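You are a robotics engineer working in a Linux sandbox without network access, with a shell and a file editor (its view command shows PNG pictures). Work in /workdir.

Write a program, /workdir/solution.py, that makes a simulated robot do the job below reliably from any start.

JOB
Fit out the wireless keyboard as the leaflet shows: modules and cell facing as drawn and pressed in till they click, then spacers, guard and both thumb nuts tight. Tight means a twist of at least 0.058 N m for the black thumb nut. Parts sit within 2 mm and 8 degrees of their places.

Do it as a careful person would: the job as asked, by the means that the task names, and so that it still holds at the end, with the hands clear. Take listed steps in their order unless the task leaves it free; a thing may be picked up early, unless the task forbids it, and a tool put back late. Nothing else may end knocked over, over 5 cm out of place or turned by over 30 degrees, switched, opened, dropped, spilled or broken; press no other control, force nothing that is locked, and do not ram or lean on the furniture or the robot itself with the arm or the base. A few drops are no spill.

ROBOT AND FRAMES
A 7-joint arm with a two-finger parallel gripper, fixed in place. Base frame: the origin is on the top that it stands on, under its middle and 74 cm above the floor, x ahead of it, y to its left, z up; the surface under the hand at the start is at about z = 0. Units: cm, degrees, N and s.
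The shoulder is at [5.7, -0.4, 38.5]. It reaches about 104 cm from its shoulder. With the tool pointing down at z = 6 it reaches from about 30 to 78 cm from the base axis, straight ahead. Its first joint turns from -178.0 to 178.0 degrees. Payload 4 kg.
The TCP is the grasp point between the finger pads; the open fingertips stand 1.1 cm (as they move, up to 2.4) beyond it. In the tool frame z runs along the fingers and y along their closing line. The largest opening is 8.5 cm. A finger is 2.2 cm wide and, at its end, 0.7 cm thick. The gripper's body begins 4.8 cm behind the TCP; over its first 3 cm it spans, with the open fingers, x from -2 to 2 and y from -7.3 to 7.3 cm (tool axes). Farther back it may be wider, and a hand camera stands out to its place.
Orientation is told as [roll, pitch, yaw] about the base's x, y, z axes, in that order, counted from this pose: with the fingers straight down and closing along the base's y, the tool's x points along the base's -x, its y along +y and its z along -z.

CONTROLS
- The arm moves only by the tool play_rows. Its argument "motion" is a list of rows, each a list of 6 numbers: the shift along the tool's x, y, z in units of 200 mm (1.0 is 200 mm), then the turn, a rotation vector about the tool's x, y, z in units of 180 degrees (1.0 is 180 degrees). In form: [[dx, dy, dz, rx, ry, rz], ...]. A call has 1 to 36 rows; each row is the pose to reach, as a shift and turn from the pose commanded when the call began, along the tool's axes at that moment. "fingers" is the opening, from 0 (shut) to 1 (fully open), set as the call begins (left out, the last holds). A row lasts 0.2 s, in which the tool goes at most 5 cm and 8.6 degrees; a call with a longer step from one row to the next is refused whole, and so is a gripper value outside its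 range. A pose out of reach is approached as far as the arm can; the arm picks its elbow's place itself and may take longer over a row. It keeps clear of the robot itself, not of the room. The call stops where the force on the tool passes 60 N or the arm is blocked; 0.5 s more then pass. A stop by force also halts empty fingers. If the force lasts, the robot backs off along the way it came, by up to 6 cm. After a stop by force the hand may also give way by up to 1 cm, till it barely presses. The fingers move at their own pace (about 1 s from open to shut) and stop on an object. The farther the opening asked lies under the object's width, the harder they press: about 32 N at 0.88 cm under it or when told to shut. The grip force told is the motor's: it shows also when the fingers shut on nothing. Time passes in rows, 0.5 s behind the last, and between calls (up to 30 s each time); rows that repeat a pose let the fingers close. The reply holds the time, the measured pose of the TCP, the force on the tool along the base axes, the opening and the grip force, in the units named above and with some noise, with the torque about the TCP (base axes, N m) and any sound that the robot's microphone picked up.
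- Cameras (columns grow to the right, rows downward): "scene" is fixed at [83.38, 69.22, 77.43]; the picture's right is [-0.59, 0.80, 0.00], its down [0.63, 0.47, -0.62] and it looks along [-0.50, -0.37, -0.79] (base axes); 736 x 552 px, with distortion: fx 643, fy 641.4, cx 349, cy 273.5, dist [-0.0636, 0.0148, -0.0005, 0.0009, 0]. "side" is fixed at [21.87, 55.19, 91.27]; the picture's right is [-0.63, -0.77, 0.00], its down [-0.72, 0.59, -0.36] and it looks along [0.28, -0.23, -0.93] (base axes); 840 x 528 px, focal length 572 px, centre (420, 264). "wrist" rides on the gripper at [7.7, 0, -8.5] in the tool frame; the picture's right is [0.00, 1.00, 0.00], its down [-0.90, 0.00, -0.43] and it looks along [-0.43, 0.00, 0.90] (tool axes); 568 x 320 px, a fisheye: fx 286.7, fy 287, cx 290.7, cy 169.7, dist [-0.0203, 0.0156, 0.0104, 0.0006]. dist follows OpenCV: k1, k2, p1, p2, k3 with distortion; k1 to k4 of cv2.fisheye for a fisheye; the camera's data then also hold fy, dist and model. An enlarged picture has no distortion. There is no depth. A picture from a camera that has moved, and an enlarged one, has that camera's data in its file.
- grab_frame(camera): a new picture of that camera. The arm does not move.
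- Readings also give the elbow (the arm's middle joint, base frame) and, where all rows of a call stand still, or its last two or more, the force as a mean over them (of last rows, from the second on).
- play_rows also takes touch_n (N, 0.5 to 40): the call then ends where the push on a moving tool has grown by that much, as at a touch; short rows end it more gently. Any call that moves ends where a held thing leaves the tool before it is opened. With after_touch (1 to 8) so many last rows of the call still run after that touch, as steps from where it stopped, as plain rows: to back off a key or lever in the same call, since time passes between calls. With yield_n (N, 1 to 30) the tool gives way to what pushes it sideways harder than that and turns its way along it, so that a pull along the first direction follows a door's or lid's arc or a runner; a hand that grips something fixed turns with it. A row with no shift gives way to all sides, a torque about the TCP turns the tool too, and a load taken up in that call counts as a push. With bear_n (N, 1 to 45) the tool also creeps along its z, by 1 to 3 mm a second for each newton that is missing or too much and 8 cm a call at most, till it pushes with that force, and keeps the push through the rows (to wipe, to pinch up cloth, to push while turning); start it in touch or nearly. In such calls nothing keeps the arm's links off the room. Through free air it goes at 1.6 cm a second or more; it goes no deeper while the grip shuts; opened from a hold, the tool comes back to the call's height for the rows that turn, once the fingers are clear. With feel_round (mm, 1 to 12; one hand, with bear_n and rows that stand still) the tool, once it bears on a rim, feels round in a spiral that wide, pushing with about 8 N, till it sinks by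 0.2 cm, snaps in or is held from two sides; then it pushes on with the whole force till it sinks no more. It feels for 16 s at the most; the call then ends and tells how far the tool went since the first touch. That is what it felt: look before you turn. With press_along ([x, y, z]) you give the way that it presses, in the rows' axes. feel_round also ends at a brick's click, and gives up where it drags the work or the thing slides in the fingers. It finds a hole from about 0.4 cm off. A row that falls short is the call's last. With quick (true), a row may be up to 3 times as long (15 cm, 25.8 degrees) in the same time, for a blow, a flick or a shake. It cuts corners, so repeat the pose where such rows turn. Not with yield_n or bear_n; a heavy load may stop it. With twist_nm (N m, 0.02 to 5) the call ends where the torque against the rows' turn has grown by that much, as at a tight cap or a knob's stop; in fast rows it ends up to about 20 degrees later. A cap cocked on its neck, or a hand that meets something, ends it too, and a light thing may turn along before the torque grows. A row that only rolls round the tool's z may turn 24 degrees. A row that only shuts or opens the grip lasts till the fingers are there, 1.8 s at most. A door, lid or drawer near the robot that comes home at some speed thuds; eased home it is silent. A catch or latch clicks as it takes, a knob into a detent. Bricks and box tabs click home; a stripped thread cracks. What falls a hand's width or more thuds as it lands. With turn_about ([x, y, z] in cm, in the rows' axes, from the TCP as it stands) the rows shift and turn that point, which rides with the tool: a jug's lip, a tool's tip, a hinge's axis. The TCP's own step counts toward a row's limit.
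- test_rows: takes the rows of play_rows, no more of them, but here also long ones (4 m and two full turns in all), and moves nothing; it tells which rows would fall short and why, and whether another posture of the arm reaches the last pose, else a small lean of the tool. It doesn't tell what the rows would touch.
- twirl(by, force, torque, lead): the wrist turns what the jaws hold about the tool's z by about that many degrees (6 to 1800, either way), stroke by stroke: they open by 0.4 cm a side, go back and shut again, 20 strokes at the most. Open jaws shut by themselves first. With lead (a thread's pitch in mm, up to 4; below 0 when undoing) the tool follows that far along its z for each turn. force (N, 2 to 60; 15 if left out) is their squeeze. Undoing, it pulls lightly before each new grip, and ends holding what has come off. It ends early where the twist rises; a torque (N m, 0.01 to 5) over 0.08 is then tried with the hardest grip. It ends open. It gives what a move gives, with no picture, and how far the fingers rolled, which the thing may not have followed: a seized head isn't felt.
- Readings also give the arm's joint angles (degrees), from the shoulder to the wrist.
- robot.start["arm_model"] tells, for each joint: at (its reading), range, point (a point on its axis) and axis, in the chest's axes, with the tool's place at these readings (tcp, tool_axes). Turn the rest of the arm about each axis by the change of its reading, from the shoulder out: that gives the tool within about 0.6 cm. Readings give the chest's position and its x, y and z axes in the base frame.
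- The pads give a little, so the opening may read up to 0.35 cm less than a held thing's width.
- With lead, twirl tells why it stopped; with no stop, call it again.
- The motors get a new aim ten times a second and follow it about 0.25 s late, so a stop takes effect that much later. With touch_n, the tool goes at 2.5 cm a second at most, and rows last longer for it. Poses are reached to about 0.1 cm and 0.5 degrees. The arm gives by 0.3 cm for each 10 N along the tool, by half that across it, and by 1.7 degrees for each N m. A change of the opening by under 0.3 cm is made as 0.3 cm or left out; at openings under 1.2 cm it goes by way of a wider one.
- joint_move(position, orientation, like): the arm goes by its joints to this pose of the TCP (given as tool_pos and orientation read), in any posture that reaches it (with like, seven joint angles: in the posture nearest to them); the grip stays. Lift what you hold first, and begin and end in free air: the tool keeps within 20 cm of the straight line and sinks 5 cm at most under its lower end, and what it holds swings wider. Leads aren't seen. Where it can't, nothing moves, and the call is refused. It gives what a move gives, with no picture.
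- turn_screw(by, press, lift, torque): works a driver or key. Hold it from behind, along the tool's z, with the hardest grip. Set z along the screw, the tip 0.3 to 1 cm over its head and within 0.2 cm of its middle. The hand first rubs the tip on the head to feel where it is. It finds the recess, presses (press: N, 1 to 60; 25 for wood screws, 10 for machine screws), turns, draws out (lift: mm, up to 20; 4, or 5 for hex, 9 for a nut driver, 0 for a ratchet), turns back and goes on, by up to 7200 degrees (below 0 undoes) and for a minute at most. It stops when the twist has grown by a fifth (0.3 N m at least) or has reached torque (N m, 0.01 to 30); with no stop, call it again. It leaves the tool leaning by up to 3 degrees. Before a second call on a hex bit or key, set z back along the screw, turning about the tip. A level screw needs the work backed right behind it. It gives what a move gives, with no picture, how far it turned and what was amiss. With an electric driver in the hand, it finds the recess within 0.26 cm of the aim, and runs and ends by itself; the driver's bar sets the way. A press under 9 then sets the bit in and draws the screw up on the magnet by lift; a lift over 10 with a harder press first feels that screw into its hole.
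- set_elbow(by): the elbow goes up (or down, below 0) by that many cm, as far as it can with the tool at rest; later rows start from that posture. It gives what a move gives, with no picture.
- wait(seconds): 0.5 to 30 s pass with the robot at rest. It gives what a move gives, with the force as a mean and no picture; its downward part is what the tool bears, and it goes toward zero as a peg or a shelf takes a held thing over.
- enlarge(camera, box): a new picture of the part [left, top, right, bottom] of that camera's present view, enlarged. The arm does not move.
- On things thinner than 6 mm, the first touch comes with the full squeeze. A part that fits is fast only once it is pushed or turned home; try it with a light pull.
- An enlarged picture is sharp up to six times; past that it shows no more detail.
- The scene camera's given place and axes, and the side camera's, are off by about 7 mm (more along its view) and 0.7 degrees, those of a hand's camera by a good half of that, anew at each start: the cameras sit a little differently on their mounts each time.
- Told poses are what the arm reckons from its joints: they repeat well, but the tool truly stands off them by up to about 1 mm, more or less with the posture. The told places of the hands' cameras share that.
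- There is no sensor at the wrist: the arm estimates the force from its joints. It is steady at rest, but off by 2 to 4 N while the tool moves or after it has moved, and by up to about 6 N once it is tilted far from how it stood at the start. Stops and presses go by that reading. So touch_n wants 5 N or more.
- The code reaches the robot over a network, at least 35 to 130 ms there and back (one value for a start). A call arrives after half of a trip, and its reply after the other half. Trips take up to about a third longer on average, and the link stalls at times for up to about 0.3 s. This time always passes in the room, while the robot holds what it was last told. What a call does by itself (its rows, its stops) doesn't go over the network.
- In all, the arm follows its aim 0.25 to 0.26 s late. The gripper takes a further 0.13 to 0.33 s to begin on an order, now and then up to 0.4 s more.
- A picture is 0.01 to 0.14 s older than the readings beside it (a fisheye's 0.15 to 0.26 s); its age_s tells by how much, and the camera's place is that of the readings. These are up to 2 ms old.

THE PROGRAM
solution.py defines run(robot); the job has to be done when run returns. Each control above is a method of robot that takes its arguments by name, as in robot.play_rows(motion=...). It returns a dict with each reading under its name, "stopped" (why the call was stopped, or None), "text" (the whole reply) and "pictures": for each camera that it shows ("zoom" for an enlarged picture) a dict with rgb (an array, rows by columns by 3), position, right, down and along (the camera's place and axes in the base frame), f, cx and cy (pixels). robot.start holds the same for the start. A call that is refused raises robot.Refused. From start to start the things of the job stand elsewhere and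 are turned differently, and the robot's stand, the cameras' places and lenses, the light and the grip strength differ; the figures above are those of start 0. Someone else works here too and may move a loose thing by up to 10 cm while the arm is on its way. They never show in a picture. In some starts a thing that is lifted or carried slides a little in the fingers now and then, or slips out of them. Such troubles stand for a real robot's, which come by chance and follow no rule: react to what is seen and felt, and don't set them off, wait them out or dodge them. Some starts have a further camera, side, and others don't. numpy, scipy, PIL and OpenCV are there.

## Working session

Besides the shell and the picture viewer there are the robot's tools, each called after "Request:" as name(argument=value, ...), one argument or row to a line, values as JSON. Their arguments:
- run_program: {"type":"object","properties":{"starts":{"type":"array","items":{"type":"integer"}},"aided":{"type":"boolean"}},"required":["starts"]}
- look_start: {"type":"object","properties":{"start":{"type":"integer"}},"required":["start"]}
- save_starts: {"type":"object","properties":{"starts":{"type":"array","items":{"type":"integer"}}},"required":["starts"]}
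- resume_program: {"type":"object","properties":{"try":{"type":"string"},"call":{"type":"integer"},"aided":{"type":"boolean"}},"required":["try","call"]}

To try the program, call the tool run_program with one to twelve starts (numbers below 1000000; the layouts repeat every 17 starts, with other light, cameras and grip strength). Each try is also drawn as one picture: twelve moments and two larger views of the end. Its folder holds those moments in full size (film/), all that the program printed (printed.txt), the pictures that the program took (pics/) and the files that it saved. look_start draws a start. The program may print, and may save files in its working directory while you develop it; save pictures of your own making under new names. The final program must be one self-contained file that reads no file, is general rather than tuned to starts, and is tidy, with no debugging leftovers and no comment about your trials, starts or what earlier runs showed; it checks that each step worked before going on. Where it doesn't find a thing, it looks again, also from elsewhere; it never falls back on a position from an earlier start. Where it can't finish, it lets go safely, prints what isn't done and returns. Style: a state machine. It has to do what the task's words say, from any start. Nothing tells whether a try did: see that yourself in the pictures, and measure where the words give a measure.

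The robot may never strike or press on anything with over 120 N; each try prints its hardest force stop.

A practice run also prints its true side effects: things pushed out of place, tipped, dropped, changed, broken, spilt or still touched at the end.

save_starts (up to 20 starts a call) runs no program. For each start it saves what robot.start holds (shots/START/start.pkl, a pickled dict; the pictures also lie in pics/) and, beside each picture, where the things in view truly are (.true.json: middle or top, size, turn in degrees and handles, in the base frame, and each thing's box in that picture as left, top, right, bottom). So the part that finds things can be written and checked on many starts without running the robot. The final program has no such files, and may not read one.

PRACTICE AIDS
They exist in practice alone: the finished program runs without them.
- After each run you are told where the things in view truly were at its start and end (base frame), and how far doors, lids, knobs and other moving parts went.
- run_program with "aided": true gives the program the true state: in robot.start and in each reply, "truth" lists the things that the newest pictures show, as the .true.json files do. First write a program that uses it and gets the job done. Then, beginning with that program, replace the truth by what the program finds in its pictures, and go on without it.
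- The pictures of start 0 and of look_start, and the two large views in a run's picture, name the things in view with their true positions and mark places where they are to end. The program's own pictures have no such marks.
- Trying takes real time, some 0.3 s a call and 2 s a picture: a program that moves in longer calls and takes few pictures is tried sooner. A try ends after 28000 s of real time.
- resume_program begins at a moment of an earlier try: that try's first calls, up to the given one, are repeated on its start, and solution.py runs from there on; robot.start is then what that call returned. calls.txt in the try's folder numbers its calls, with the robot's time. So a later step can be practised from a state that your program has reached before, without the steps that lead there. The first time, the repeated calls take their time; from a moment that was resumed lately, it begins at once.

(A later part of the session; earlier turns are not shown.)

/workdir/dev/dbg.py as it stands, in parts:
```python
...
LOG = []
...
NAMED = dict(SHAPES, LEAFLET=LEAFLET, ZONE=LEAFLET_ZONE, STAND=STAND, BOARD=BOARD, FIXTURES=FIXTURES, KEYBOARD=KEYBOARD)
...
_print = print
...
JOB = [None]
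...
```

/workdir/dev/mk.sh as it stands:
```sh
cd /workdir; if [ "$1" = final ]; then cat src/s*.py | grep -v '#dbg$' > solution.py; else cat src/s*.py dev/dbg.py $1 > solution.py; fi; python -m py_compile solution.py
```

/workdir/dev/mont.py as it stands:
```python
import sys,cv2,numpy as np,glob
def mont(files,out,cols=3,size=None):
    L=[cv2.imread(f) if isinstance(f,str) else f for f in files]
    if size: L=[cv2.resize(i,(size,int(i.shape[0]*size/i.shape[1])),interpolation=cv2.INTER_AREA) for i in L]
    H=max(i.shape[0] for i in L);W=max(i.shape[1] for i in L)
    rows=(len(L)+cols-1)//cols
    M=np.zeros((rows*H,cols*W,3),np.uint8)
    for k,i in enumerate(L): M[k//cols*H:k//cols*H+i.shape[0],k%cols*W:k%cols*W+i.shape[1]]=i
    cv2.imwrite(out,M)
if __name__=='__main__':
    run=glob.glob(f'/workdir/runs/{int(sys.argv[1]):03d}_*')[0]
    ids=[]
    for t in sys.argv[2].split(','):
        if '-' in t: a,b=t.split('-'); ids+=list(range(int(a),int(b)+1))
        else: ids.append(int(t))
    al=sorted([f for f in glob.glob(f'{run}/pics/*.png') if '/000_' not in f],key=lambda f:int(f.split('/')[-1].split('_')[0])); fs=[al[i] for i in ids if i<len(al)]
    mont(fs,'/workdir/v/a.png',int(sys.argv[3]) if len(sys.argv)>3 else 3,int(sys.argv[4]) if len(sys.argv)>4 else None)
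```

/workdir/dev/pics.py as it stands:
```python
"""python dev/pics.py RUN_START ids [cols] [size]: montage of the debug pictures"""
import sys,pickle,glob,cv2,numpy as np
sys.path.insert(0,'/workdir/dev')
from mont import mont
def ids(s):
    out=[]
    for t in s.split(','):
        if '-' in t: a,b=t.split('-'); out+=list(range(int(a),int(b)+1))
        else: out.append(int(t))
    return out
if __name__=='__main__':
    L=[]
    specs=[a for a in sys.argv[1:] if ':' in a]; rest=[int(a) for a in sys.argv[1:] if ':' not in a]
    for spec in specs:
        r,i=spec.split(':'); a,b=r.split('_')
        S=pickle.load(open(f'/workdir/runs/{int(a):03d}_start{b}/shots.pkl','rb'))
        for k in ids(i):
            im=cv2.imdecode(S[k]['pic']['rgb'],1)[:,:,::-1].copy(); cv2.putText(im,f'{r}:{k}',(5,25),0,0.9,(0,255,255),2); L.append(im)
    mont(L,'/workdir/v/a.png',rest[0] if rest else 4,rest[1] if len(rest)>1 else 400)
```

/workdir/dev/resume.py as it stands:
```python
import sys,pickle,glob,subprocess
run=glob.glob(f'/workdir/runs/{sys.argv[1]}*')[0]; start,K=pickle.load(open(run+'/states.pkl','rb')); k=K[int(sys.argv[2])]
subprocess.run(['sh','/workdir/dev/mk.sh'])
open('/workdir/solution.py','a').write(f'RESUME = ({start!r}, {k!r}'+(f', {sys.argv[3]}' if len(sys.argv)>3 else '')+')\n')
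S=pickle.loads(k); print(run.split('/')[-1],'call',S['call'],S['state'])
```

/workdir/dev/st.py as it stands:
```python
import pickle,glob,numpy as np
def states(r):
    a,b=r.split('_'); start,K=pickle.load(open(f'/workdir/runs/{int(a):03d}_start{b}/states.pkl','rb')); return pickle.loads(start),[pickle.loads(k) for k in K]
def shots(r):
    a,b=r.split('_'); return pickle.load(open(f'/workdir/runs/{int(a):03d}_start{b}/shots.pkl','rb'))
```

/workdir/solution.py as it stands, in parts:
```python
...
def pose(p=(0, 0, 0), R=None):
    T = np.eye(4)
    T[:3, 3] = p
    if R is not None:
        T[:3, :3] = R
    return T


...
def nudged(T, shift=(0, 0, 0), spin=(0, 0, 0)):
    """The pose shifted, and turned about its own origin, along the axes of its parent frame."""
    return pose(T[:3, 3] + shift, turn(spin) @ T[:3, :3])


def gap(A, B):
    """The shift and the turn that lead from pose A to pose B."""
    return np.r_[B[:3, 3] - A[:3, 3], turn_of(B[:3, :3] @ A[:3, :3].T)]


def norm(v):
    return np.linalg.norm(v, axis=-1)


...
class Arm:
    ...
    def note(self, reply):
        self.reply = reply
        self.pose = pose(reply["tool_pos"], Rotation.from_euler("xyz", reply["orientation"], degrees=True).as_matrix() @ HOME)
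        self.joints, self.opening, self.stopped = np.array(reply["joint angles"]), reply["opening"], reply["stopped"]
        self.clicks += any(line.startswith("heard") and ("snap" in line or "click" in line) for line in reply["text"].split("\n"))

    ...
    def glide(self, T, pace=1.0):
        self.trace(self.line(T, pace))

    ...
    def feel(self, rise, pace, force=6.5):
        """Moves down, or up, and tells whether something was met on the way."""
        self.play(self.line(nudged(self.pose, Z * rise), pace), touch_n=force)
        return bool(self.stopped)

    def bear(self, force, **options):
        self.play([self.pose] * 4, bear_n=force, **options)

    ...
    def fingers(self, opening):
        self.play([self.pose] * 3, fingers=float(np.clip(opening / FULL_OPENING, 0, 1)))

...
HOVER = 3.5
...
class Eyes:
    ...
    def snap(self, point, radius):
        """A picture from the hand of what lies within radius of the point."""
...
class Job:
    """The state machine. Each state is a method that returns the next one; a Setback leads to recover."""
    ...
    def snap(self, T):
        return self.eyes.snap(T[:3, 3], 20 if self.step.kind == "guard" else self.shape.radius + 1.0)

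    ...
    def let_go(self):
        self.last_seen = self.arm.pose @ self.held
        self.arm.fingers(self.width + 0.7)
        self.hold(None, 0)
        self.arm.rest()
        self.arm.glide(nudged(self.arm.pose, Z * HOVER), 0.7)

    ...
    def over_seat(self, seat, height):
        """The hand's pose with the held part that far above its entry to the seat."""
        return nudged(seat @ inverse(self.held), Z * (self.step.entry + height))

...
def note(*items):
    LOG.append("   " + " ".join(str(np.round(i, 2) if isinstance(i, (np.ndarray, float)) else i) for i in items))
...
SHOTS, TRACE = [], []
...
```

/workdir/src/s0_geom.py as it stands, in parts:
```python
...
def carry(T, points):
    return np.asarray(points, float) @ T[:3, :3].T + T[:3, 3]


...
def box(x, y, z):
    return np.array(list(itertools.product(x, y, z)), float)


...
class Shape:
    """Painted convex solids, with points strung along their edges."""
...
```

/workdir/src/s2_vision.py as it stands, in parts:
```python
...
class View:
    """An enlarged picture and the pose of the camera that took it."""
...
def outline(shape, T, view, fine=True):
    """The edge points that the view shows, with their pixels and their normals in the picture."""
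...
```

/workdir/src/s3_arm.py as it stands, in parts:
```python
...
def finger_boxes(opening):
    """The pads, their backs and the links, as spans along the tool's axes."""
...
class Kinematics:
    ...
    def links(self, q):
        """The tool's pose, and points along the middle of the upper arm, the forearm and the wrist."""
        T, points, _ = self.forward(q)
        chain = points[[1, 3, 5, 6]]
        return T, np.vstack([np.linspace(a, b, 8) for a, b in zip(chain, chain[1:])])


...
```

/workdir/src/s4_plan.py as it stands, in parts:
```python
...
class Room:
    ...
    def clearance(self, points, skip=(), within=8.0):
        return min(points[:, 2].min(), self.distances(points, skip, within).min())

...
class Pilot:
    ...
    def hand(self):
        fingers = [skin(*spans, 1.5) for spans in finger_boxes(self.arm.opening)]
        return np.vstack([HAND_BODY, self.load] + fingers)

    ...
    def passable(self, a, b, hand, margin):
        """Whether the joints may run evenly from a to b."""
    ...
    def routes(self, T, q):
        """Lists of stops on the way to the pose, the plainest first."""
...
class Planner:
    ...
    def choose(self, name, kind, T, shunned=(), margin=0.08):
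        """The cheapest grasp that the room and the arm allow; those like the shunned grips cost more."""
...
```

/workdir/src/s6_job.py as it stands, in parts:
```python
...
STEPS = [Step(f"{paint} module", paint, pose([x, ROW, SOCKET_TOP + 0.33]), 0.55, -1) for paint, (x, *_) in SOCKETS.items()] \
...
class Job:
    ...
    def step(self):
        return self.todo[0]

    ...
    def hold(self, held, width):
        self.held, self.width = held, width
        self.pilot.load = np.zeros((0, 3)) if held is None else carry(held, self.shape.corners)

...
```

```bash
cd /workdir; cut -c1-250 runs/025_start1/log.txt
```

```text
   == [0] call 262 push_in purple module t=436
   [ 0.   -0.24] [ 0.04 -0.21  0.85] [-0.05 -0.28  0.5 ] [ 0.1  -0.    0.07] [ 1.  -1.4  1. ]
   [ 0.  -0.2] [ 0.02 -0.2   0.84] [-0.02 -0.22  0.47] [-0.4  -0.11  0.07] [-0.1 -0.6  0.1]
   [ 0.   -0.16] [ 0.07 -0.21  0.93] [ 0.05 -0.24  0.49] [0.1  0.1  0.07] [-0.6 -1.1 -0.3]
   [ 0.   -0.12] [ 0.03 -0.12  0.81] [-0.   -0.13  0.5 ] [ 0.1  -0.    0.07] [0.6 0.2 0. ]
   [ 0.   -0.08] [-0.06 -0.04  0.98] [ 0.01 -0.1   0.43] [-0.1  -0.   -0.23] [ 1.2 -0.8  0.5]
   [ 0.   -0.04] [-0.   -0.02  0.89] [-0.02 -0.08  0.46] [-0.   -0.   -0.23] [ 1.  -0.6  0.7]
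   [0. 0.] [ 0.09 -0.1   0.96] [ 0.01 -0.04  0.46] [-0.1  -0.    0.27] [ 0.2 -0.5  0.9]
   [0.   0.04] [0.04 0.01 0.93] [-0.03 -0.07  0.43] [-0.   -0.   -0.23] [ 0.  -0.9  0.1]
   [0.   0.08] [-0.05  0.1   0.87] [-0.01  0.05  0.42] [-0.   -0.    0.27] [ 0.1 -0.9  0. ]
   [0.   0.12] [0.07 0.14 0.89] [-0.01  0.1   0.46] [-0.   -0.   -0.23] [-0.9  0.2  1.2]
   [0.   0.16] [-0.03  0.11  0.91] [-0.05  0.11  0.42] [-0.   -0.    0.27] [ 0.6 -0.3  0.7]
   [0.  0.2] [-0.06  0.22  0.86] [0.03 0.26 0.52] [-0.   -0.   -0.23] [-0.6  0.4 -0.1]
   [0.   0.24] [0.02 0.23 0.93] [-0.01  0.19  0.52] [-0.   -0.    0.27] [-0.1  0.6 -0.5]
   [-0.2  0. ] [-0.2  -0.    0.94] [-0.2  -0.    0.52] [-0.   -0.   -0.23] [-0.1 -0.4  0. ]
   [-0.16  0.  ] [-0.2   0.02  0.94] [-0.22 -0.01  0.52] [-0.   -0.   -0.23] [-0.6 -0.5  1.2]
   [-0.12  0.  ] [-0.19  0.01  0.88] [-0.06  0.01  0.64] [-0.   -0.1   0.27] [ 2.5  -0.29  1.3 ]
   [-0.08  0.  ] [-0.09 -0.    0.89] [-0.04  0.03  0.38] [-0.   -0.1   0.27] [ 0.5 -0.8  0.8]
   [-0.04  0.  ] [-0.07  0.01  0.97] [-0.06 -0.04  0.42] [-0.   -0.1  -0.23] [-0.8 -0.7 -0. ]
   [0. 0.] [-0.04 -0.01  0.85] [-0.04 -0.04  0.43] [-0.   -0.   -0.23] [-0.1 -0.8 -0.2]
   [0.04 0.  ] [-0.02 -0.04  0.86] [-0.04 -0.07  0.43] [-0.1   0.2   0.27] [ 0.01 -2.3   1.  ]
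   [0.08 0.  ] [ 0.06 -0.03  0.91] [-0.03 -0.03  0.45] [-0.1   0.2   0.27] [-1.3 -1.1  2.2]
   [0.12 0.  ] [ 0.06 -0.01  0.89] [ 0.   -0.05  0.43] [ 0.1  -0.1  -0.23] [-0.7 -1.1  0.4]
   [0.16 0.  ] [ 0.14 -0.09  0.89] [ 0.11 -0.09  0.45] [ 0.1  -0.2  -0.23] [-0.3 -0.4  0.2]
   [0.2 0. ] [ 0.23 -0.04  0.91] [ 0.2  -0.02  0.51] [-0.11  0.3   0.27] [ 1.6 -0.1  0.5] (pic 0)
   held support 0.81 [ 0.   -0.03 -0.02 -0.45 -0.24 -0.01]
```

```bash
cd /workdir; grep -hE "push_in|bear|heard|touch T" runs/01[5-9]_start16/log.txt runs/020_start16/log.txt | grep -A5 -E "module" | cut -c1-100 | head -40; cat > dev/x_push.py <<'EOF'

def land(self, aim, tol):
    K = self.kit[:3, :3]
    for k in range(12):
        self.arm.glide(nudged(self.over_seat(self.placed, 0.15), aim), 0.3)
        self.arm.feel(-0.7, 0.06)
        e = gap(self.placed, self.arm.pose @ self.held)
        note("land", K.T @ e[:3], K.T @ e[3:], K.T @ self.arm.reply["force"])
        if norm((e[:3] - aim)[:2]) < tol: break
        self.arm.glide(nudged(self.arm.pose, Z * 0.25), 0.3)
def push_in(self):
    K = self.kit[:3, :3]
    land(self, np.zeros(3), 0.03)
    for force in range(8, 32, 2):
        self.arm.bear(force)
        e = gap(self.placed, self.arm.pose @ self.held)
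        note("bear", force, K.T @ e[:3], K.T @ e[3:], K.T @ self.arm.reply["force"], K.T @ self.arm.reply["ft_torque"])
        if self.arm.clicks > self.clicks: break
    self.let_go()
    return None
Job.push_in = push_in
EOF
python dev/resume.py 021_start1 31 1; cat dev/x_push.py >> solution.py
```

```text
   == [2] call 120 push_in blue module t=224
   touch True height 0.53 entry 0.55 [ 0.03 -0.04  0.53 -0.19  0.17  0.07]
   bear 12 5.88 [-2.6, -3.2, 11.8]
!!     ['heard: snap']
   bear 20 5.44 [-3.3, -2.8, 12.1]
   == [8] call 150 push_in red module t=274
   touch True height 0.48 entry 0.55 [ 0.   -0.03  0.48  0.09 -0.23  0.09]
   bear 12 5.8 [-5.2, -2.5, 12.5]
!!     ['heard: snap']
   bear 20 5.36 [-6.1, -2.9, 15.8]
   == [14] call 183 push_in purple module t=323
   touch True height 0.52 entry 0.55 [ 0.05 -0.04  0.52 -0.01  0.14  0.38]
   bear 12 5.7 [-3.4, -2.6, 11.8]
!!     ['heard: snap']
   bear 20 5.36 [-3.1, -3.1, 17.0]
   == [20] call 220 push_in cell t=380
021_start1 call 262 push_in
```

Request:
resume_program(
  try="021_start1",
  call=262,
)

```text
start 1: the program ran to its end; ended at 528 s after 57 calls; force stops 0; side effects: none; picture: runs/026_start1/film.png
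truly, at the start (base frame, cm): clear guard plate middle [45.0, 24.7, 1.9], turned 180.0 degrees; brass spacer middle [27.9, 22.9, 2.0], turned 25.0 degrees; brass spacer middle [20.6, 41.6, 2.0], turned 60.0 degrees; blue controller module middle [65.1, 42.6, 1.6], turned -6.0 degrees; red radio module middle [59.3, 23.9, 1.6], turned 10.0 degrees; purple display module middle [70.6, 41.0, 1.6], turned 88.0 degrees; green cell middle [59.4, 36.9, 1.7], turned 11.0 degrees; black thumb nut middle [29.1, 43.0, 1.7], turned 169.0 degrees; black thumb nut middle [21.6, 32.4, 1.7], turned 159.0 degrees; leaflet middle [53.6, 6.2, 13.3], turned -171.0 degrees
truly, at the end (base frame, cm): clear guard plate middle [45.0, 24.7, 1.9], turned 180.0 degrees; brass spacer middle [27.9, 22.9, 2.0], turned 25.0 degrees; brass spacer middle [20.6, 41.6, 2.0], turned 60.0 degrees; blue controller module middle [46.6, 33.8, 3.0], turned 180.0 degrees; red radio module middle [42.7, 33.8, 2.9], turned -180.0 degrees; purple display module middle [39.0, 33.9, 2.9], turned -180.0 degrees; green cell middle [59.4, 36.9, 1.7], turned 11.0 degrees; black thumb nut middle [29.1, 43.0, 1.7], turned 169.0 degrees; black thumb nut middle [21.6, 32.4, 1.7], turned 159.0 degrees; wireless keyboard middle [45.0, 37.4, 3.0], turned 180.0 degrees; green kit board middle [45.0, 33.2, 1.0], turned 180.0 degrees; leaflet middle [53.6, 6.2, 13.3], turned -171.0 degrees
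push_in: the hand did not arrive
The keyboard is fitted out.
```

```bash
cd /workdir; cut -c1-250 runs/026_start1/log.txt
```

```text
   == [0] call 262 push_in purple module t=436
   land [-0.04 -0.09  0.44] [0.1  0.1  0.07] [ 1.1 -1.3  1.4]
   land [ 0.08 -0.05  0.44] [-0.3  -0.31 -0.03] [ 1.1 -1.6  0.5]
   land [ 0.05 -0.02  0.46] [ 0.2  -0.1  -0.03] [ 1.8  -1.69  0.  ]
   land [ 0.05 -0.02  0.42] [ 0.2  -0.1  -0.03] [-0.7 -0.4  0.4]
   land [ 0.05 -0.06  0.43] [-0.5   0.19 -0.03] [ 1.6 -0.3 -1. ]
   land [ 0.03 -0.03  0.41] [ 0.2  -0.1  -0.03] [ 1.21 -1.8   1.5 ]
   land [ 0.02 -0.06  0.46] [ 0.2  -0.    0.07] [1.  0.1 0. ]
   land [ 0.04 -0.06  0.41] [-0.3  -0.21 -0.03] [ 0.2 -1.3 -0.6]
   land [ 0.05 -0.06  0.41] [ 0.2  -0.   -0.03] [ 0.7 -0.2  0. ]
   land [ 0.05 -0.06  0.44] [-0.2   0.2   0.07] [0.5 1.4 0.4]
   land [ 0.01 -0.05  0.41] [-0.2   0.1   0.07] [1.7 0.3 0.1]
   land [ 0.04 -0.01  0.42] [-0.   -0.2   0.07] [-1.6 -0.3  1.1]
   bear 8 [ 0.03 -0.01  0.39] [-0.1  -0.1   0.07] [-1.7  0.2  7.4] [0.11 0.02 0.09]
   bear 10 [ 0.03 -0.02  0.37] [-0.1  -0.1   0.07] [-1.3  1.  10.1] [0.08 0.   0.09]
   bear 12 [ 0.03 -0.02  0.37] [-0.1  -0.1   0.07] [-0.7  1.6 12.6] [ 0.11 -0.01  0.11]
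   bear 14 [ 0.03 -0.02  0.37] [-0.1  -0.1   0.07] [-0.41  2.1  14.6 ] [ 0.11 -0.03  0.11]
   bear 16 [ 0.03 -0.02  0.37] [-0.2  -0.1   0.07] [-0.21  2.1  14.7 ] [ 0.09 -0.03  0.12]
   bear 18 [ 0.03 -0.02  0.36] [-0.2  -0.1   0.07] [-0.01  2.6  16.8 ] [ 0.09 -0.06  0.12]
   bear 20 [ 0.04 -0.02  0.35] [-0.2  -0.2   0.07] [ 0.49  3.3  18.8 ] [ 0.05 -0.09  0.13]
   bear 22 [ 0.03 -0.    0.29] [-0.2  -0.2   0.07] [ 0.99  3.8  20.9 ] [ 0.05 -0.08  0.12]
!!     ['heard: snap']
   bear 24 [ 0.03 -0.02 -0.16] [-0.1  -0.1   0.07] [ 1.29  4.3  23.9 ] [ 0.17 -0.17  0.06]
!! push_in: the hand did not arrive
   == [1] call 310 recover purple module t=510
   == [2] call 311 locate purple module t=513 (pic 0) (pic 1)
   examine purple module: credit 3.15 support 0.81 tilt 1 yaw 180 [38.96 33.87  3.16] 2
   == [3] call 317 press_home purple module t=519
   == [4] call 317 check purple module t=519 (pic 2)
   check support 0.78 aside 0.05 above -0.07 tilt 0.4
   == [5] call 318 begin_step  t=519
   == [6] call 318 finish  t=519
!! The keyboard is fitted out.
```

```bash
cd /workdir; cat > dev/x_push.py <<'EOF'

def truth_of(job, key):
    job.snap(job.placed)
    for t in SHOTS[-1]["truth"] or []:
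        if key in str(t.get("name")): note({k: v for k, v in t.items() if k not in ("box", "boxes", "name")})
def push_in(self):
    K = self.kit[:3, :3]
    want, aim = K @ [0.03, -0.1, 0], np.zeros(3)
    for k in range(8):
        self.arm.glide(nudged(self.over_seat(self.placed, 0.15), want + aim), 0.3)
        self.arm.feel(-0.7, 0.06)
        e = gap(self.placed, self.arm.pose @ self.held)
        note("land", K.T @ e[:3], K.T @ e[3:], K.T @ self.arm.reply["force"])
        if norm((e[:3] - want)[:2]) < 0.025: break
        aim -= 0.6 * (e[:3] - want) * [1, 1, 0]
        self.arm.glide(nudged(self.arm.pose, Z * 0.25), 0.3)
    self.let_go()
    truth_of(self, "purple")
    self.arm.fingers(0)
    self.arm.glide(nudged(self.arm.pose, K @ [0, -0.15, 0]))
    self.arm.feel(-HOVER, 0.2)
    z = self.arm.pose[2, 3]
    for force in range(16, 38, 3):
        self.arm.bear(force)
        note("bear", force, self.arm.pose[2, 3] - z, K.T @ self.arm.reply["force"], K.T @ self.arm.reply["ft_torque"])
        if self.arm.clicks > self.clicks: break
    self.arm.bear(4)
    self.arm.glide(nudged(self.arm.pose, Z * HOVER), 0.7)
    self.arm.fingers(3)
    truth_of(self, "purple")
    return None
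Job.push_in = push_in
EOF
python dev/resume.py 021_start1 31 1; cat dev/x_push.py >> solution.py
```

```text
021_start1 call 262 push_in
```

Request:
resume_program(
  try="021_start1",
  call=262,
  aided=true,
)

```text
start 1: the program ran to its end; ended at 502 s after 45 calls; force stops 0; side effects: none; picture: runs/027_start1/film.png
truly, at the start (base frame, cm): clear guard plate middle [45.0, 24.7, 1.9], turned 180.0 degrees; brass spacer middle [27.9, 22.9, 2.0], turned 25.0 degrees; brass spacer middle [20.6, 41.6, 2.0], turned 60.0 degrees; blue controller module middle [65.1, 42.6, 1.6], turned -6.0 degrees; red radio module middle [59.3, 23.9, 1.6], turned 10.0 degrees; purple display module middle [70.6, 41.0, 1.6], turned 88.0 degrees; green cell middle [59.4, 36.9, 1.7], turned 11.0 degrees; black thumb nut middle [29.1, 43.0, 1.7], turned 169.0 degrees; black thumb nut middle [21.6, 32.4, 1.7], turned 159.0 degrees; leaflet middle [53.6, 6.2, 13.3], turned -171.0 degrees
truly, at the end (base frame, cm): clear guard plate middle [45.0, 24.7, 1.9], turned 180.0 degrees; brass spacer middle [27.9, 22.9, 2.0], turned 25.0 degrees; brass spacer middle [20.6, 41.6, 2.0], turned 60.0 degrees; blue controller module middle [46.7, 33.8, 3.0], turned 180.0 degrees; red radio module middle [42.8, 33.9, 2.9], turned -180.0 degrees; purple display module middle [39.1, 33.9, 2.9], turned 180.0 degrees; green cell middle [59.4, 36.9, 1.7], turned 11.0 degrees; black thumb nut middle [29.1, 43.0, 1.7], turned 169.0 degrees; black thumb nut middle [21.6, 32.4, 1.7], turned 159.0 degrees; wireless keyboard middle [45.1, 37.5, 3.0], turned 180.0 degrees; green kit board middle [45.0, 33.2, 1.0], turned 180.0 degrees; leaflet middle [53.6, 6.2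, 13.3], turned -171.0 degrees
```

```bash
cd /workdir; cut -c1-250 runs/027_start1/log.txt; grep -A12 "left spacer t=" runs/021_start4/log.txt | cut -c1-140 | head -24;  grep -A8 "pick right spacer t=" runs/021_start3/log.txt | cut -c1-140 | head -10; grep -A8 "pick right spacer t=" runs/021_start2/log.txt | cut -c1-140 | head -14
```

```text
   == [0] call 262 push_in purple module t=436
   land [-0.02 -0.12  0.53] [0.1  0.1  0.07] [-0.7 -0.3  1.1]
   land [ 0.   -0.11  0.45] [-0.4  -0.11  0.07] [ 1.11 -2.4   0.  ]
   land [ 0.01 -0.08  0.44] [0.1  0.2  0.07] [-1.6 -0.1  1.4]
   land [ 0.19 -0.14  0.5 ] [ 0.3  -0.4   0.07] [ 1.1 -0.3  0.1]
   land [-0.03 -0.12  0.45] [0.1  0.1  0.07] [-0.4 -0.6 -0.3]
   land [-0.04 -0.05  0.43] [-0.4  -0.11  0.07] [-0.8 -0.3  1.1]
   land [ 0.07 -0.11  0.45] [0.2  0.1  0.07] [ 0.1 -1.2 -0.4]
   land [ 0.06 -0.11  0.46] [0.1  0.1  0.07] [-0.4  0.9  0.1] (pic 0)
   {'centre': [39.1, 33.8, 3.6], 'size': [1.4, 3.8, 1.2], 'yaw': -178.0, 'tilt': 12, 'foot_top_z': [2.6, 4.5]}
   bear 16 -0.07 [ 4.69  4.11 16.5 ] [-0.07  0.18  0.01]
   bear 19 -0.09 [ 5.09  4.81 19.  ] [-0.06  0.15 -0.  ]
   bear 22 -0.11 [ 6.48  5.72 21.6 ] [-0.05  0.13 -0.01]
   bear 25 -0.11 [ 6.38  6.32 25.3 ] [-0.04  0.14  0.01]
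   bear 28 -0.12 [ 8.08  7.22 27.8 ] [-0.03  0.11 -0.  ]
   bear 31 -0.13 [ 7.78  8.02 31.5 ] [-0.05  0.08 -0.  ]
   bear 34 -0.15 [ 8.18  8.42 33.6 ] [-0.03  0.08 -0.  ]
!!     ['heard: snap']
   bear 37 -0.7 [ 7.47  8.82 35.9 ] [ 0.18 -0.02 -0.01] (pic 1)
   {'centre': [39.1, 33.9, 2.9], 'size': [1.4, 3.8, 1.2], 'yaw': 180.0, 'tilt': 2, 'foot_top_z': [2.2, 3.5]}
   == [50] call 394 begin_step left spacer t=642
   == [51] call 394 pick left spacer t=642
   grasp width 1.2 open 2.3 lean 0 work 0.0 cost 0.00 (pic 87)
   hover support 0.02 [ 0.04  0.05 -0.    0.    0.   -0.07]
!! pick: the left spacer is not where it was
   == [52] call 399 recover left spacer t=650
   == [53] call 400 locate left spacer t=653 (pic 88) (pic 89)
   examine left spacer: credit -0.00 support 0.00 tilt 153 yaw -38 [70.06 21.95  1.56] 3 (pic 90) (pic 91) (pic 92) (pic 93)
   examine left spacer: credit 1.45 support 0.87 tilt 180 yaw -3 [78.44 21.05  1.97] 1
   == [54] call 419 pick left spacer t=683
   grasp width 1.2 open 2.3 lean 10 work 1.0 cost 1.15 (pic 94)
   hover support 0.75 [0.03 0.02 0.   0.11 0.06 0.13]
   floor felt; spare 0.12 growth 0.03 change 0.05
   shut 1.04 38.5 (pic 95)
   held support 0.27 [-0.98  0.01  1.1  -0.49  8.42  0.16]
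!! pick: the left spacer was not made out between the fingers
   == [55] call 434 recover left spacer t=709
   == [56] call 435 lay_down left spacer t=713
   lay work 1.0 then 0.01 lean 10 [17.5 -0.5  2. ] 1 (pic 96)
   held support 0.26 [-1.35  0.04  1.32  0.14 57.53  0.15]
!! lay_down: the left spacer was not made out between the fingers
   == [57] call 439 recover left spacer t=718
   == [58] call 440 lay_down left spacer t=721
   lay work 1.0 then 0.01 lean 10 [17.5 -0.5  2. ] 1 (pic 97)
   == [66] call 484 pick right spacer t=823
   grasp width 1.2 open 2.3 lean 0 work 0.0 cost 0.00 (pic 102)
   hover support 0.92 [ 0.02 -0.01  0.01  0.12 -0.04 -0.42]
   shut 1.05 29.7 (pic 103)
   held support 0.29 [-0.89  0.03  1.03  0.61 -9.57  0.44]
!! pick: the right spacer was not made out between the fingers
   == [67] call 498 recover right spacer t=843
   == [68] call 498 lay_down right spacer t=843
   lay work 1.0 then 0.00 lean 0 [15. -8.  2.] 1 (pic 104)
   == [69] call 450 pick right spacer t=743
   grasp width 1.2 open 2.3 lean 30 work 1.0 cost 2.02 (pic 102)
   hover support 0.28 [-0.04 -0.05 -0.   -0.02  0.   -0.06]
!! pick: the right spacer is not where it was
   == [70] call 455 recover right spacer t=752
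   == [71] call 455 locate right spacer t=752 (pic 103) (pic 104)
   examine right spacer: credit 1.66 support 0.87 tilt 90 yaw -159 [56.08 28.59  0.56] 1
   == [72] call 461 pick right spacer t=758
   grasp width 1.2 open 2.3 lean 30 work 1.0 cost 2.00 (pic 105)
   hover support 0.28 [-0.02 -0.06 -0.   -0.    0.   -0.01]
!! pick: the right spacer is not where it was
   == [73] call 465 recover right spacer t=765
   == [74] call 466 locate right spacer t=769 (pic 106) (pic 107)
   examine right spacer: credit 1.69 support 0.87 tilt 90 yaw -159 [56.09 28.6   0.56] 1
```

```bash
cd /workdir; grep -E "play_rows" runs/027_start1/trace.txt | sed -n 22,30p | cut -c1-200; python dev/pics.py 27_1:0,1 21_4:94,95 21_3:102,103 21_2:102,103 4 400
```

```text
284 t=469.0 play_rows 2 [-0.03  0.06 -0.03 -0.    0.1   0.07] {} -> [38.97, 33.9, 6.14] [-0.5, -0.1, -89.9] F[0.3, -0.3, -1.5] M[-0.01, -0.06, -0.14] o=1.4  
285 t=471.4 play_rows 13 [0.   0.01 0.7  0.   0.   0.  ] {'touch_n': 6.5} -> [38.98, 33.9, 5.93] [-0.5, -0.1, -89.9] F[0.4, -0.9, 0.1] M[0.04, -0.01, -0.15] o=1.4 stopped in row 9: the force on the to
286 t=472.4 play_rows 2 [-0.   -0.   -0.25  0.    0.    0.  ] {} -> [38.96, 33.9, 6.15] [-0.5, -0.1, -89.9] F[-0.4, -0.1, -0.5] M[-0.06, -0.12, -0.15] o=1.4  
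287 t=474.0 play_rows 3 [0. 0. 0. 0. 0. 0.] {'fingers': 0.25} -> [38.96, 33.9, 6.16] [-0.5, -0.1, -89.9] F[-0.5, -0.2, -0.4] M[-0.04, -0.12, -0.14] o=2.06  
289 t=476.8 play_rows 6 [-0.01 -0.03 -3.5   0.    0.    0.  ] {} -> [39.03, 33.82, 9.63] [-0.5, -0.1, -89.9] F[0.3, 1.7, -0.5] M[-0.27, 0.04, 0.01] o=2.06  
292 t=479.8 play_rows 3 [0. 0. 0. 0. 0. 0.] {'fingers': 0.0} -> [39.0, 33.84, 9.71] [-0.5, -0.1, -89.9] F[0.1, 1.6, 0.0] M[-0.28, 0.0, 0.0] o=0.0  
293 t=480.8 play_rows 2 [ 0.15  0.   -0.    0.    0.    0.  ] {} -> [39.0, 34.01, 9.61] [-0.5, -0.1, -89.9] F[0.6, 0.7, -0.8] M[-0.14, 0.03, 0.02] o=0.0  
294 t=485.2 play_rows 19 [0.01 0.03 3.5  0.   0.   0.  ] {'touch_n': 6.5} -> [39.01, 34.01, 6.49] [-0.6, -0.1, -89.9] F[-1.1, -0.4, 0.8] M[0.1, -0.26, 0.04] o=0.0 stopped in row 19: the force on the t
295 t=486.6 play_rows 4 [0. 0. 0. 0. 0. 0.] {'bear_n': 16} -> [39.01, 33.99, 6.42] [-0.5, -0.1, -89.9] F[-4.7, -4.1, 16.5] M[0.07, -0.18, 0.01] o=0.0  
```

View /workdir/v/a.png

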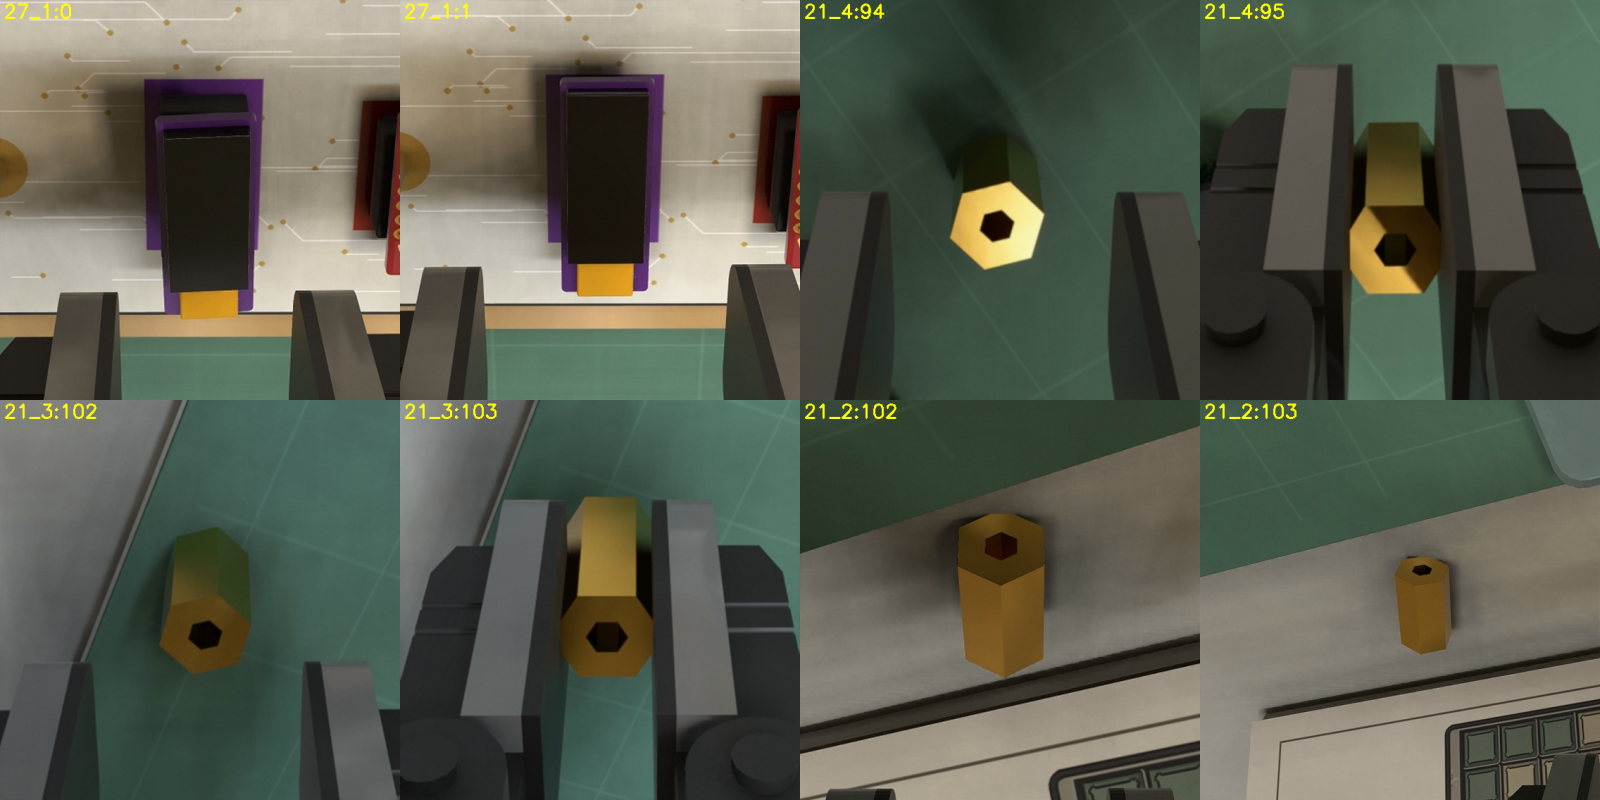

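```bash
cd /workdir; grep -B12 "has slid" runs/021_start1/log.txt | grep -v test | cut -c1-140; echo; grep -B5 -A3 -E "no free way|blue module is not" runs/021_start2/log.txt | cut -c1-330
```

```text
   lay work 1.0 then 0.00 lean 5 [-17.     1.5    1.88] 1 (pic 34)
   held support 0.85 [-0.02 -0.02 -0.04  0.08 -0.08  0.06]
   == [6] call 116 locate blue module t=213 (pic 35) (pic 36)
   examine blue module: credit 5.20 support 0.89 tilt 0 yaw -0 [61.95 31.56  1.89] 1
   == [7] call 122 pick blue module t=219
   grasp width 1.8 open 2.9 lean 0 work 0.0 cost 0.00 (pic 37)
   hover support 0.93 [-0.    0.01  0.01  0.04 -0.02 -0.02]
   shut 1.78 40.9 (pic 38)
   held support 0.82 [ 0.05 -0.02 -0.02  1.7   0.17  0.57]
   == [8] call 135 bring blue module t=239
   == [9] call 138 line_up blue module t=248 (pic 39)
   held support 0.37 [-1.37  0.03  0.18  0.11 59.2   1.05]
!! line_up: the blue module has slid in the fingers
--
   twirl 1.0 the twist at the wrist rose to the torque asked for 7.2
   == [70] call 465 check left thumb nut t=922 (pic 102)
   check support 0.66 aside 0.10 above 0.01 tilt 0.9
   == [71] call 467 begin_step right thumb nut t=923
   == [72] call 467 pick right thumb nut t=923
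   grasp width 1.6 open 2.7 lean 1 work 0.0 cost 0.01 (pic 103)
   hover support 0.67 [0.03 0.01 0.   0.02 0.   0.09]
   shut 1.61 41.0 (pic 104)
   held support 0.64 [ 0.02  0.04 -0.01  0.   -0.35 -0.29]
   == [73] call 478 bring right thumb nut t=939
   == [74] call 480 line_up right thumb nut t=942 (pic 105)
   held support 0.40 [  0.53  -0.01  -0.67  -0.07 -40.34  -0.01]
!! line_up: the right thumb nut has slid in the fingers

   examine cell: credit 3.90 support 0.83 tilt 142 yaw 34 [45.85 -0.88  1.72] 1
   == [3] call 96 begin_step blue module t=177
   == [4] call 96 pick blue module t=177
   grasp width 1.8 open 2.4 lean 0 work 0.0 cost 0.53 (pic 32)
   hover support 0.03 [ 0.02 -0.01  0.    0.01 -0.01  0.53]
!! pick: the blue module is not where it was
   == [5] call 101 recover blue module t=187
   == [6] call 101 locate blue module t=187 (pic 33) (pic 34)
   examine blue module: credit 4.97 support 0.90 tilt 0 yaw 159 [40.24 -3.87  1.91] 2
--
   == [11] call 137 check blue module t=243 (pic 40)
   check support 0.90 aside 0.00 above 0.04 tilt 0.3
   == [12] call 139 begin_step red module t=244
   == [13] call 139 pick red module t=244
   grasp width 2.8 open 3.9 lean 0 work 6.0 cost 6.25
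!! pick: there is no free way to a pose
   == [14] call 140 recover red module t=246
   == [15] call 140 locate red module t=246 (pic 41) (pic 42)
   examine red module: credit 4.18 support 0.94 tilt 180 yaw -41 [ 52.73 -13.82   0.31] 1
   == [16] call 147 pick red module t=255
   grasp width 1.6 open 2.2 lean 60 work 2.6 cost 5.33
!! pick: there is no free way to a pose
   == [17] call 148 recover red module t=260
   == [18] call 148 locate red module t=260 (pic 43) (pic 44)
   examine red module: credit 4.22 support 0.97 tilt 180 yaw -42 [ 52.73 -13.82   0.31] 2
--
   == [51] call 360 check cell t=606 (pic 83)
   check support 0.64 aside 0.07 above 0.05 tilt 0.4
   == [52] call 362 begin_step left spacer t=608
   == [53] call 362 pick left spacer t=608
   grasp width 1.2 open 2.3 lean 10 work 1.0 cost 1.14
!! pick: there is no free way to a pose
   == [54] call 363 recover left spacer t=610
   == [55] call 364 locate left spacer t=614 (pic 84) (pic 85)
   examine left spacer: credit 1.33 support 0.95 tilt 180 yaw -134 [80.42 17.62  2.05] 1
```

```bash
cd /workdir; python dev/pics.py 21_1:38,39,104,105 21_2:32,43,45,46 4 400; cat > dev/off.py <<'EOF'
"""offline: rebuild a Job from a saved state (no robot)"""
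import sys,pickle,os
os.environ['OMP_NUM_THREADS']='1'; os.environ['OPENBLAS_NUM_THREADS']='1'
sys.path.insert(0,'/workdir/dev')
import glob
src=''.join(open(f).read() for f in sorted(glob.glob('/workdir/src/s*.py')))+open('/workdir/dev/dbg.py').read()
exec(compile(src,'sol','exec'))
from st import states,shots
class Fake:
    class Refused(Exception): pass
    def __init__(s,start): s.start=start
    def test_rows(s,**k): return dict(text='')
def job_at(r,i):
    start,K=states(r); S=K[i]
    for c in start["pictures"].values(): c["rgb"]=np.zeros(c["rgb"],np.uint8)
    job=Job(Fake(start)); JOB[0]=job
    vars(job).update(S["plain"]); job.todo=STEPS[len(STEPS)-S["todo"]:]; job.pilot.hub=S["hub"]; job.arm.note(S["reply"])
    job.eyes.corrections,job.eyes.white,job.eyes.mount=S["eyes"]; job.room.things.update({n:(NAMED[k],T) for n,(k,T) in S["things"].items()})
    job.hold(job.held,job.width); return job
def view_at(r,k,job):
    s=shots(r)[k]; p=dict(s['pic']); p['rgb']=cv2.imdecode(p['rgb'],1)
    v=View(p,job.eyes.corrections[s['cam']],job.eyes.white)
    v.masks=[(Shape([("black",box(*sp)) for sp in finger_boxes(s['opening'])],10),s['tool'])]
    return v,s
def drawn(v,shape,T,col=(0,255,0),im=None):
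    im=np.clip(v.image[:,:,::-1],0,255).astype(np.uint8).copy() if im is None else im
    for p in outline(shape,T,v)[1]: cv2.circle(im,tuple(int(x) for x in p),2,col,-1)
    return im
def flush():
    _print('\n'.join(LOG)); LOG.clear()
print=_print
EOF
cat > /tmp/a.py <<'EOF'
exec(open('/workdir/dev/off.py').read())
for i in (13,16,53):
    j=job_at('21_2',i); name,kind=j.step[:2]; T=j.room.things[name][1]
    g=j.planner.choose(name,kind,T,j.shunned); H=nudged(T@g.grip,Z*HOVER); j.arm.opening=g.opening
    P=j.pilot; hand=P.hand()
    print(i,'now',j.arm.joints,'goal',g.posture,H[:3,3], 'clear',[j.room.clearance(carry(e,hand)) for e in (j.arm.pose,H)], 'hub',P.hub)
    for route in P.routes(H,g.posture):
        stops=[j.arm.joints]+[a for _,a in route]+[g.posture]
        print([P.passable(a,b,hand,1.0) for a,b in zip(stops,stops[1:])],end='; ')
    print()
    print([P.room.clearance(P.kinematics.links(q)[1],("stand",)) for q in (j.arm.joints,g.posture,P.hub)])
EOF
python /tmp/a.py
```

```text
13 now [  48.9   86.2   90.3   98.   -85.    90.  -175.7] goal [-16.6   52.22   0.    98.33   0.06  29.39 154.96] [ 52.73 -13.81   5.94] clear [np.float64(2.939079523086548), np.float64(2.4794816970825195)] hub [  6.64  34.84   0.    81.75  -0.    63.41 -52.64]
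[False]; [False, True]; [False, False]; [False, False, True]; [False, True]; [False, False]; [False, False, True]; [False, True]; [False, False]; [False, False, True]; [True, True]; [True, True]; [True, True]; [False, False, True, True]; [False, False, True, True]; [False, False, True, True]; [False, False, True, True]; [False, False, True, True]; [False, False, True, True]; [False, False, True, True]; [False, False, True, True]; [False, False, True, True]; 
[np.float64(8.0), np.float64(8.0), np.float64(8.0)]
16 now [ -25.    45.     1.5  105.6  -26.    17.7 -130.3] goal [-53.35  71.     0.    99.34 106.97 -62.41 -10.6 ] [ 50.78 -16.02   5.74] clear [np.float64(7.181633949279785), np.float64(2.401641845703125)] hub [  6.64  34.84   0.    81.75  -0.    63.41 -52.64]
[False]; [False, True]; [True, False]; [True, False, True]; [False, True]; [True, False]; [True, False, True]; [False, True]; [True, False]; [True, False, True]; [True, False]; [True, False]; [True, False]; [True, True, False, True]; [True, True, False, True]; [True, True, False, True]; [True, True, False, True]; [True, True, False, True]; [True, True, False, True]; [True, True, False, True]; [True, True, False, True]; [True, True, False, True]; 
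[np.float64(8.0), np.float64(8.0), np.float64(8.0)]
53 now [  40.2   63.1   60.3  105.2  112.8  -57.8 -174.3] goal [ 15.18  79.86   0.    25.24   5.21  66.46 -31.49] [80.33 17.6   7.2 ] clear [np.float64(1.7544100284576416), np.float64(1.6359041929244995)] hub [  6.64  34.84   0.    81.75  -0.    63.41 -52.64]
[False]; [False, True]; [False, False]; [False, False, True]; [False, True]; [False, True]; [False, True, True]; [False, True]; [False, True]; [False, True, True]; [False, True]; [False, True]; [False, True]; [False, True, True, True]; [False, True, True, True]; [False, True, True, True]; [False, True, True, True]; [False, True, True, True]; [False, True, True, True]; [False, True, True, True]; [False, True, True, True]; [False, True, True, True]; 
[np.float64(8.0), np.float64(8.0), np.float64(8.0)]
```

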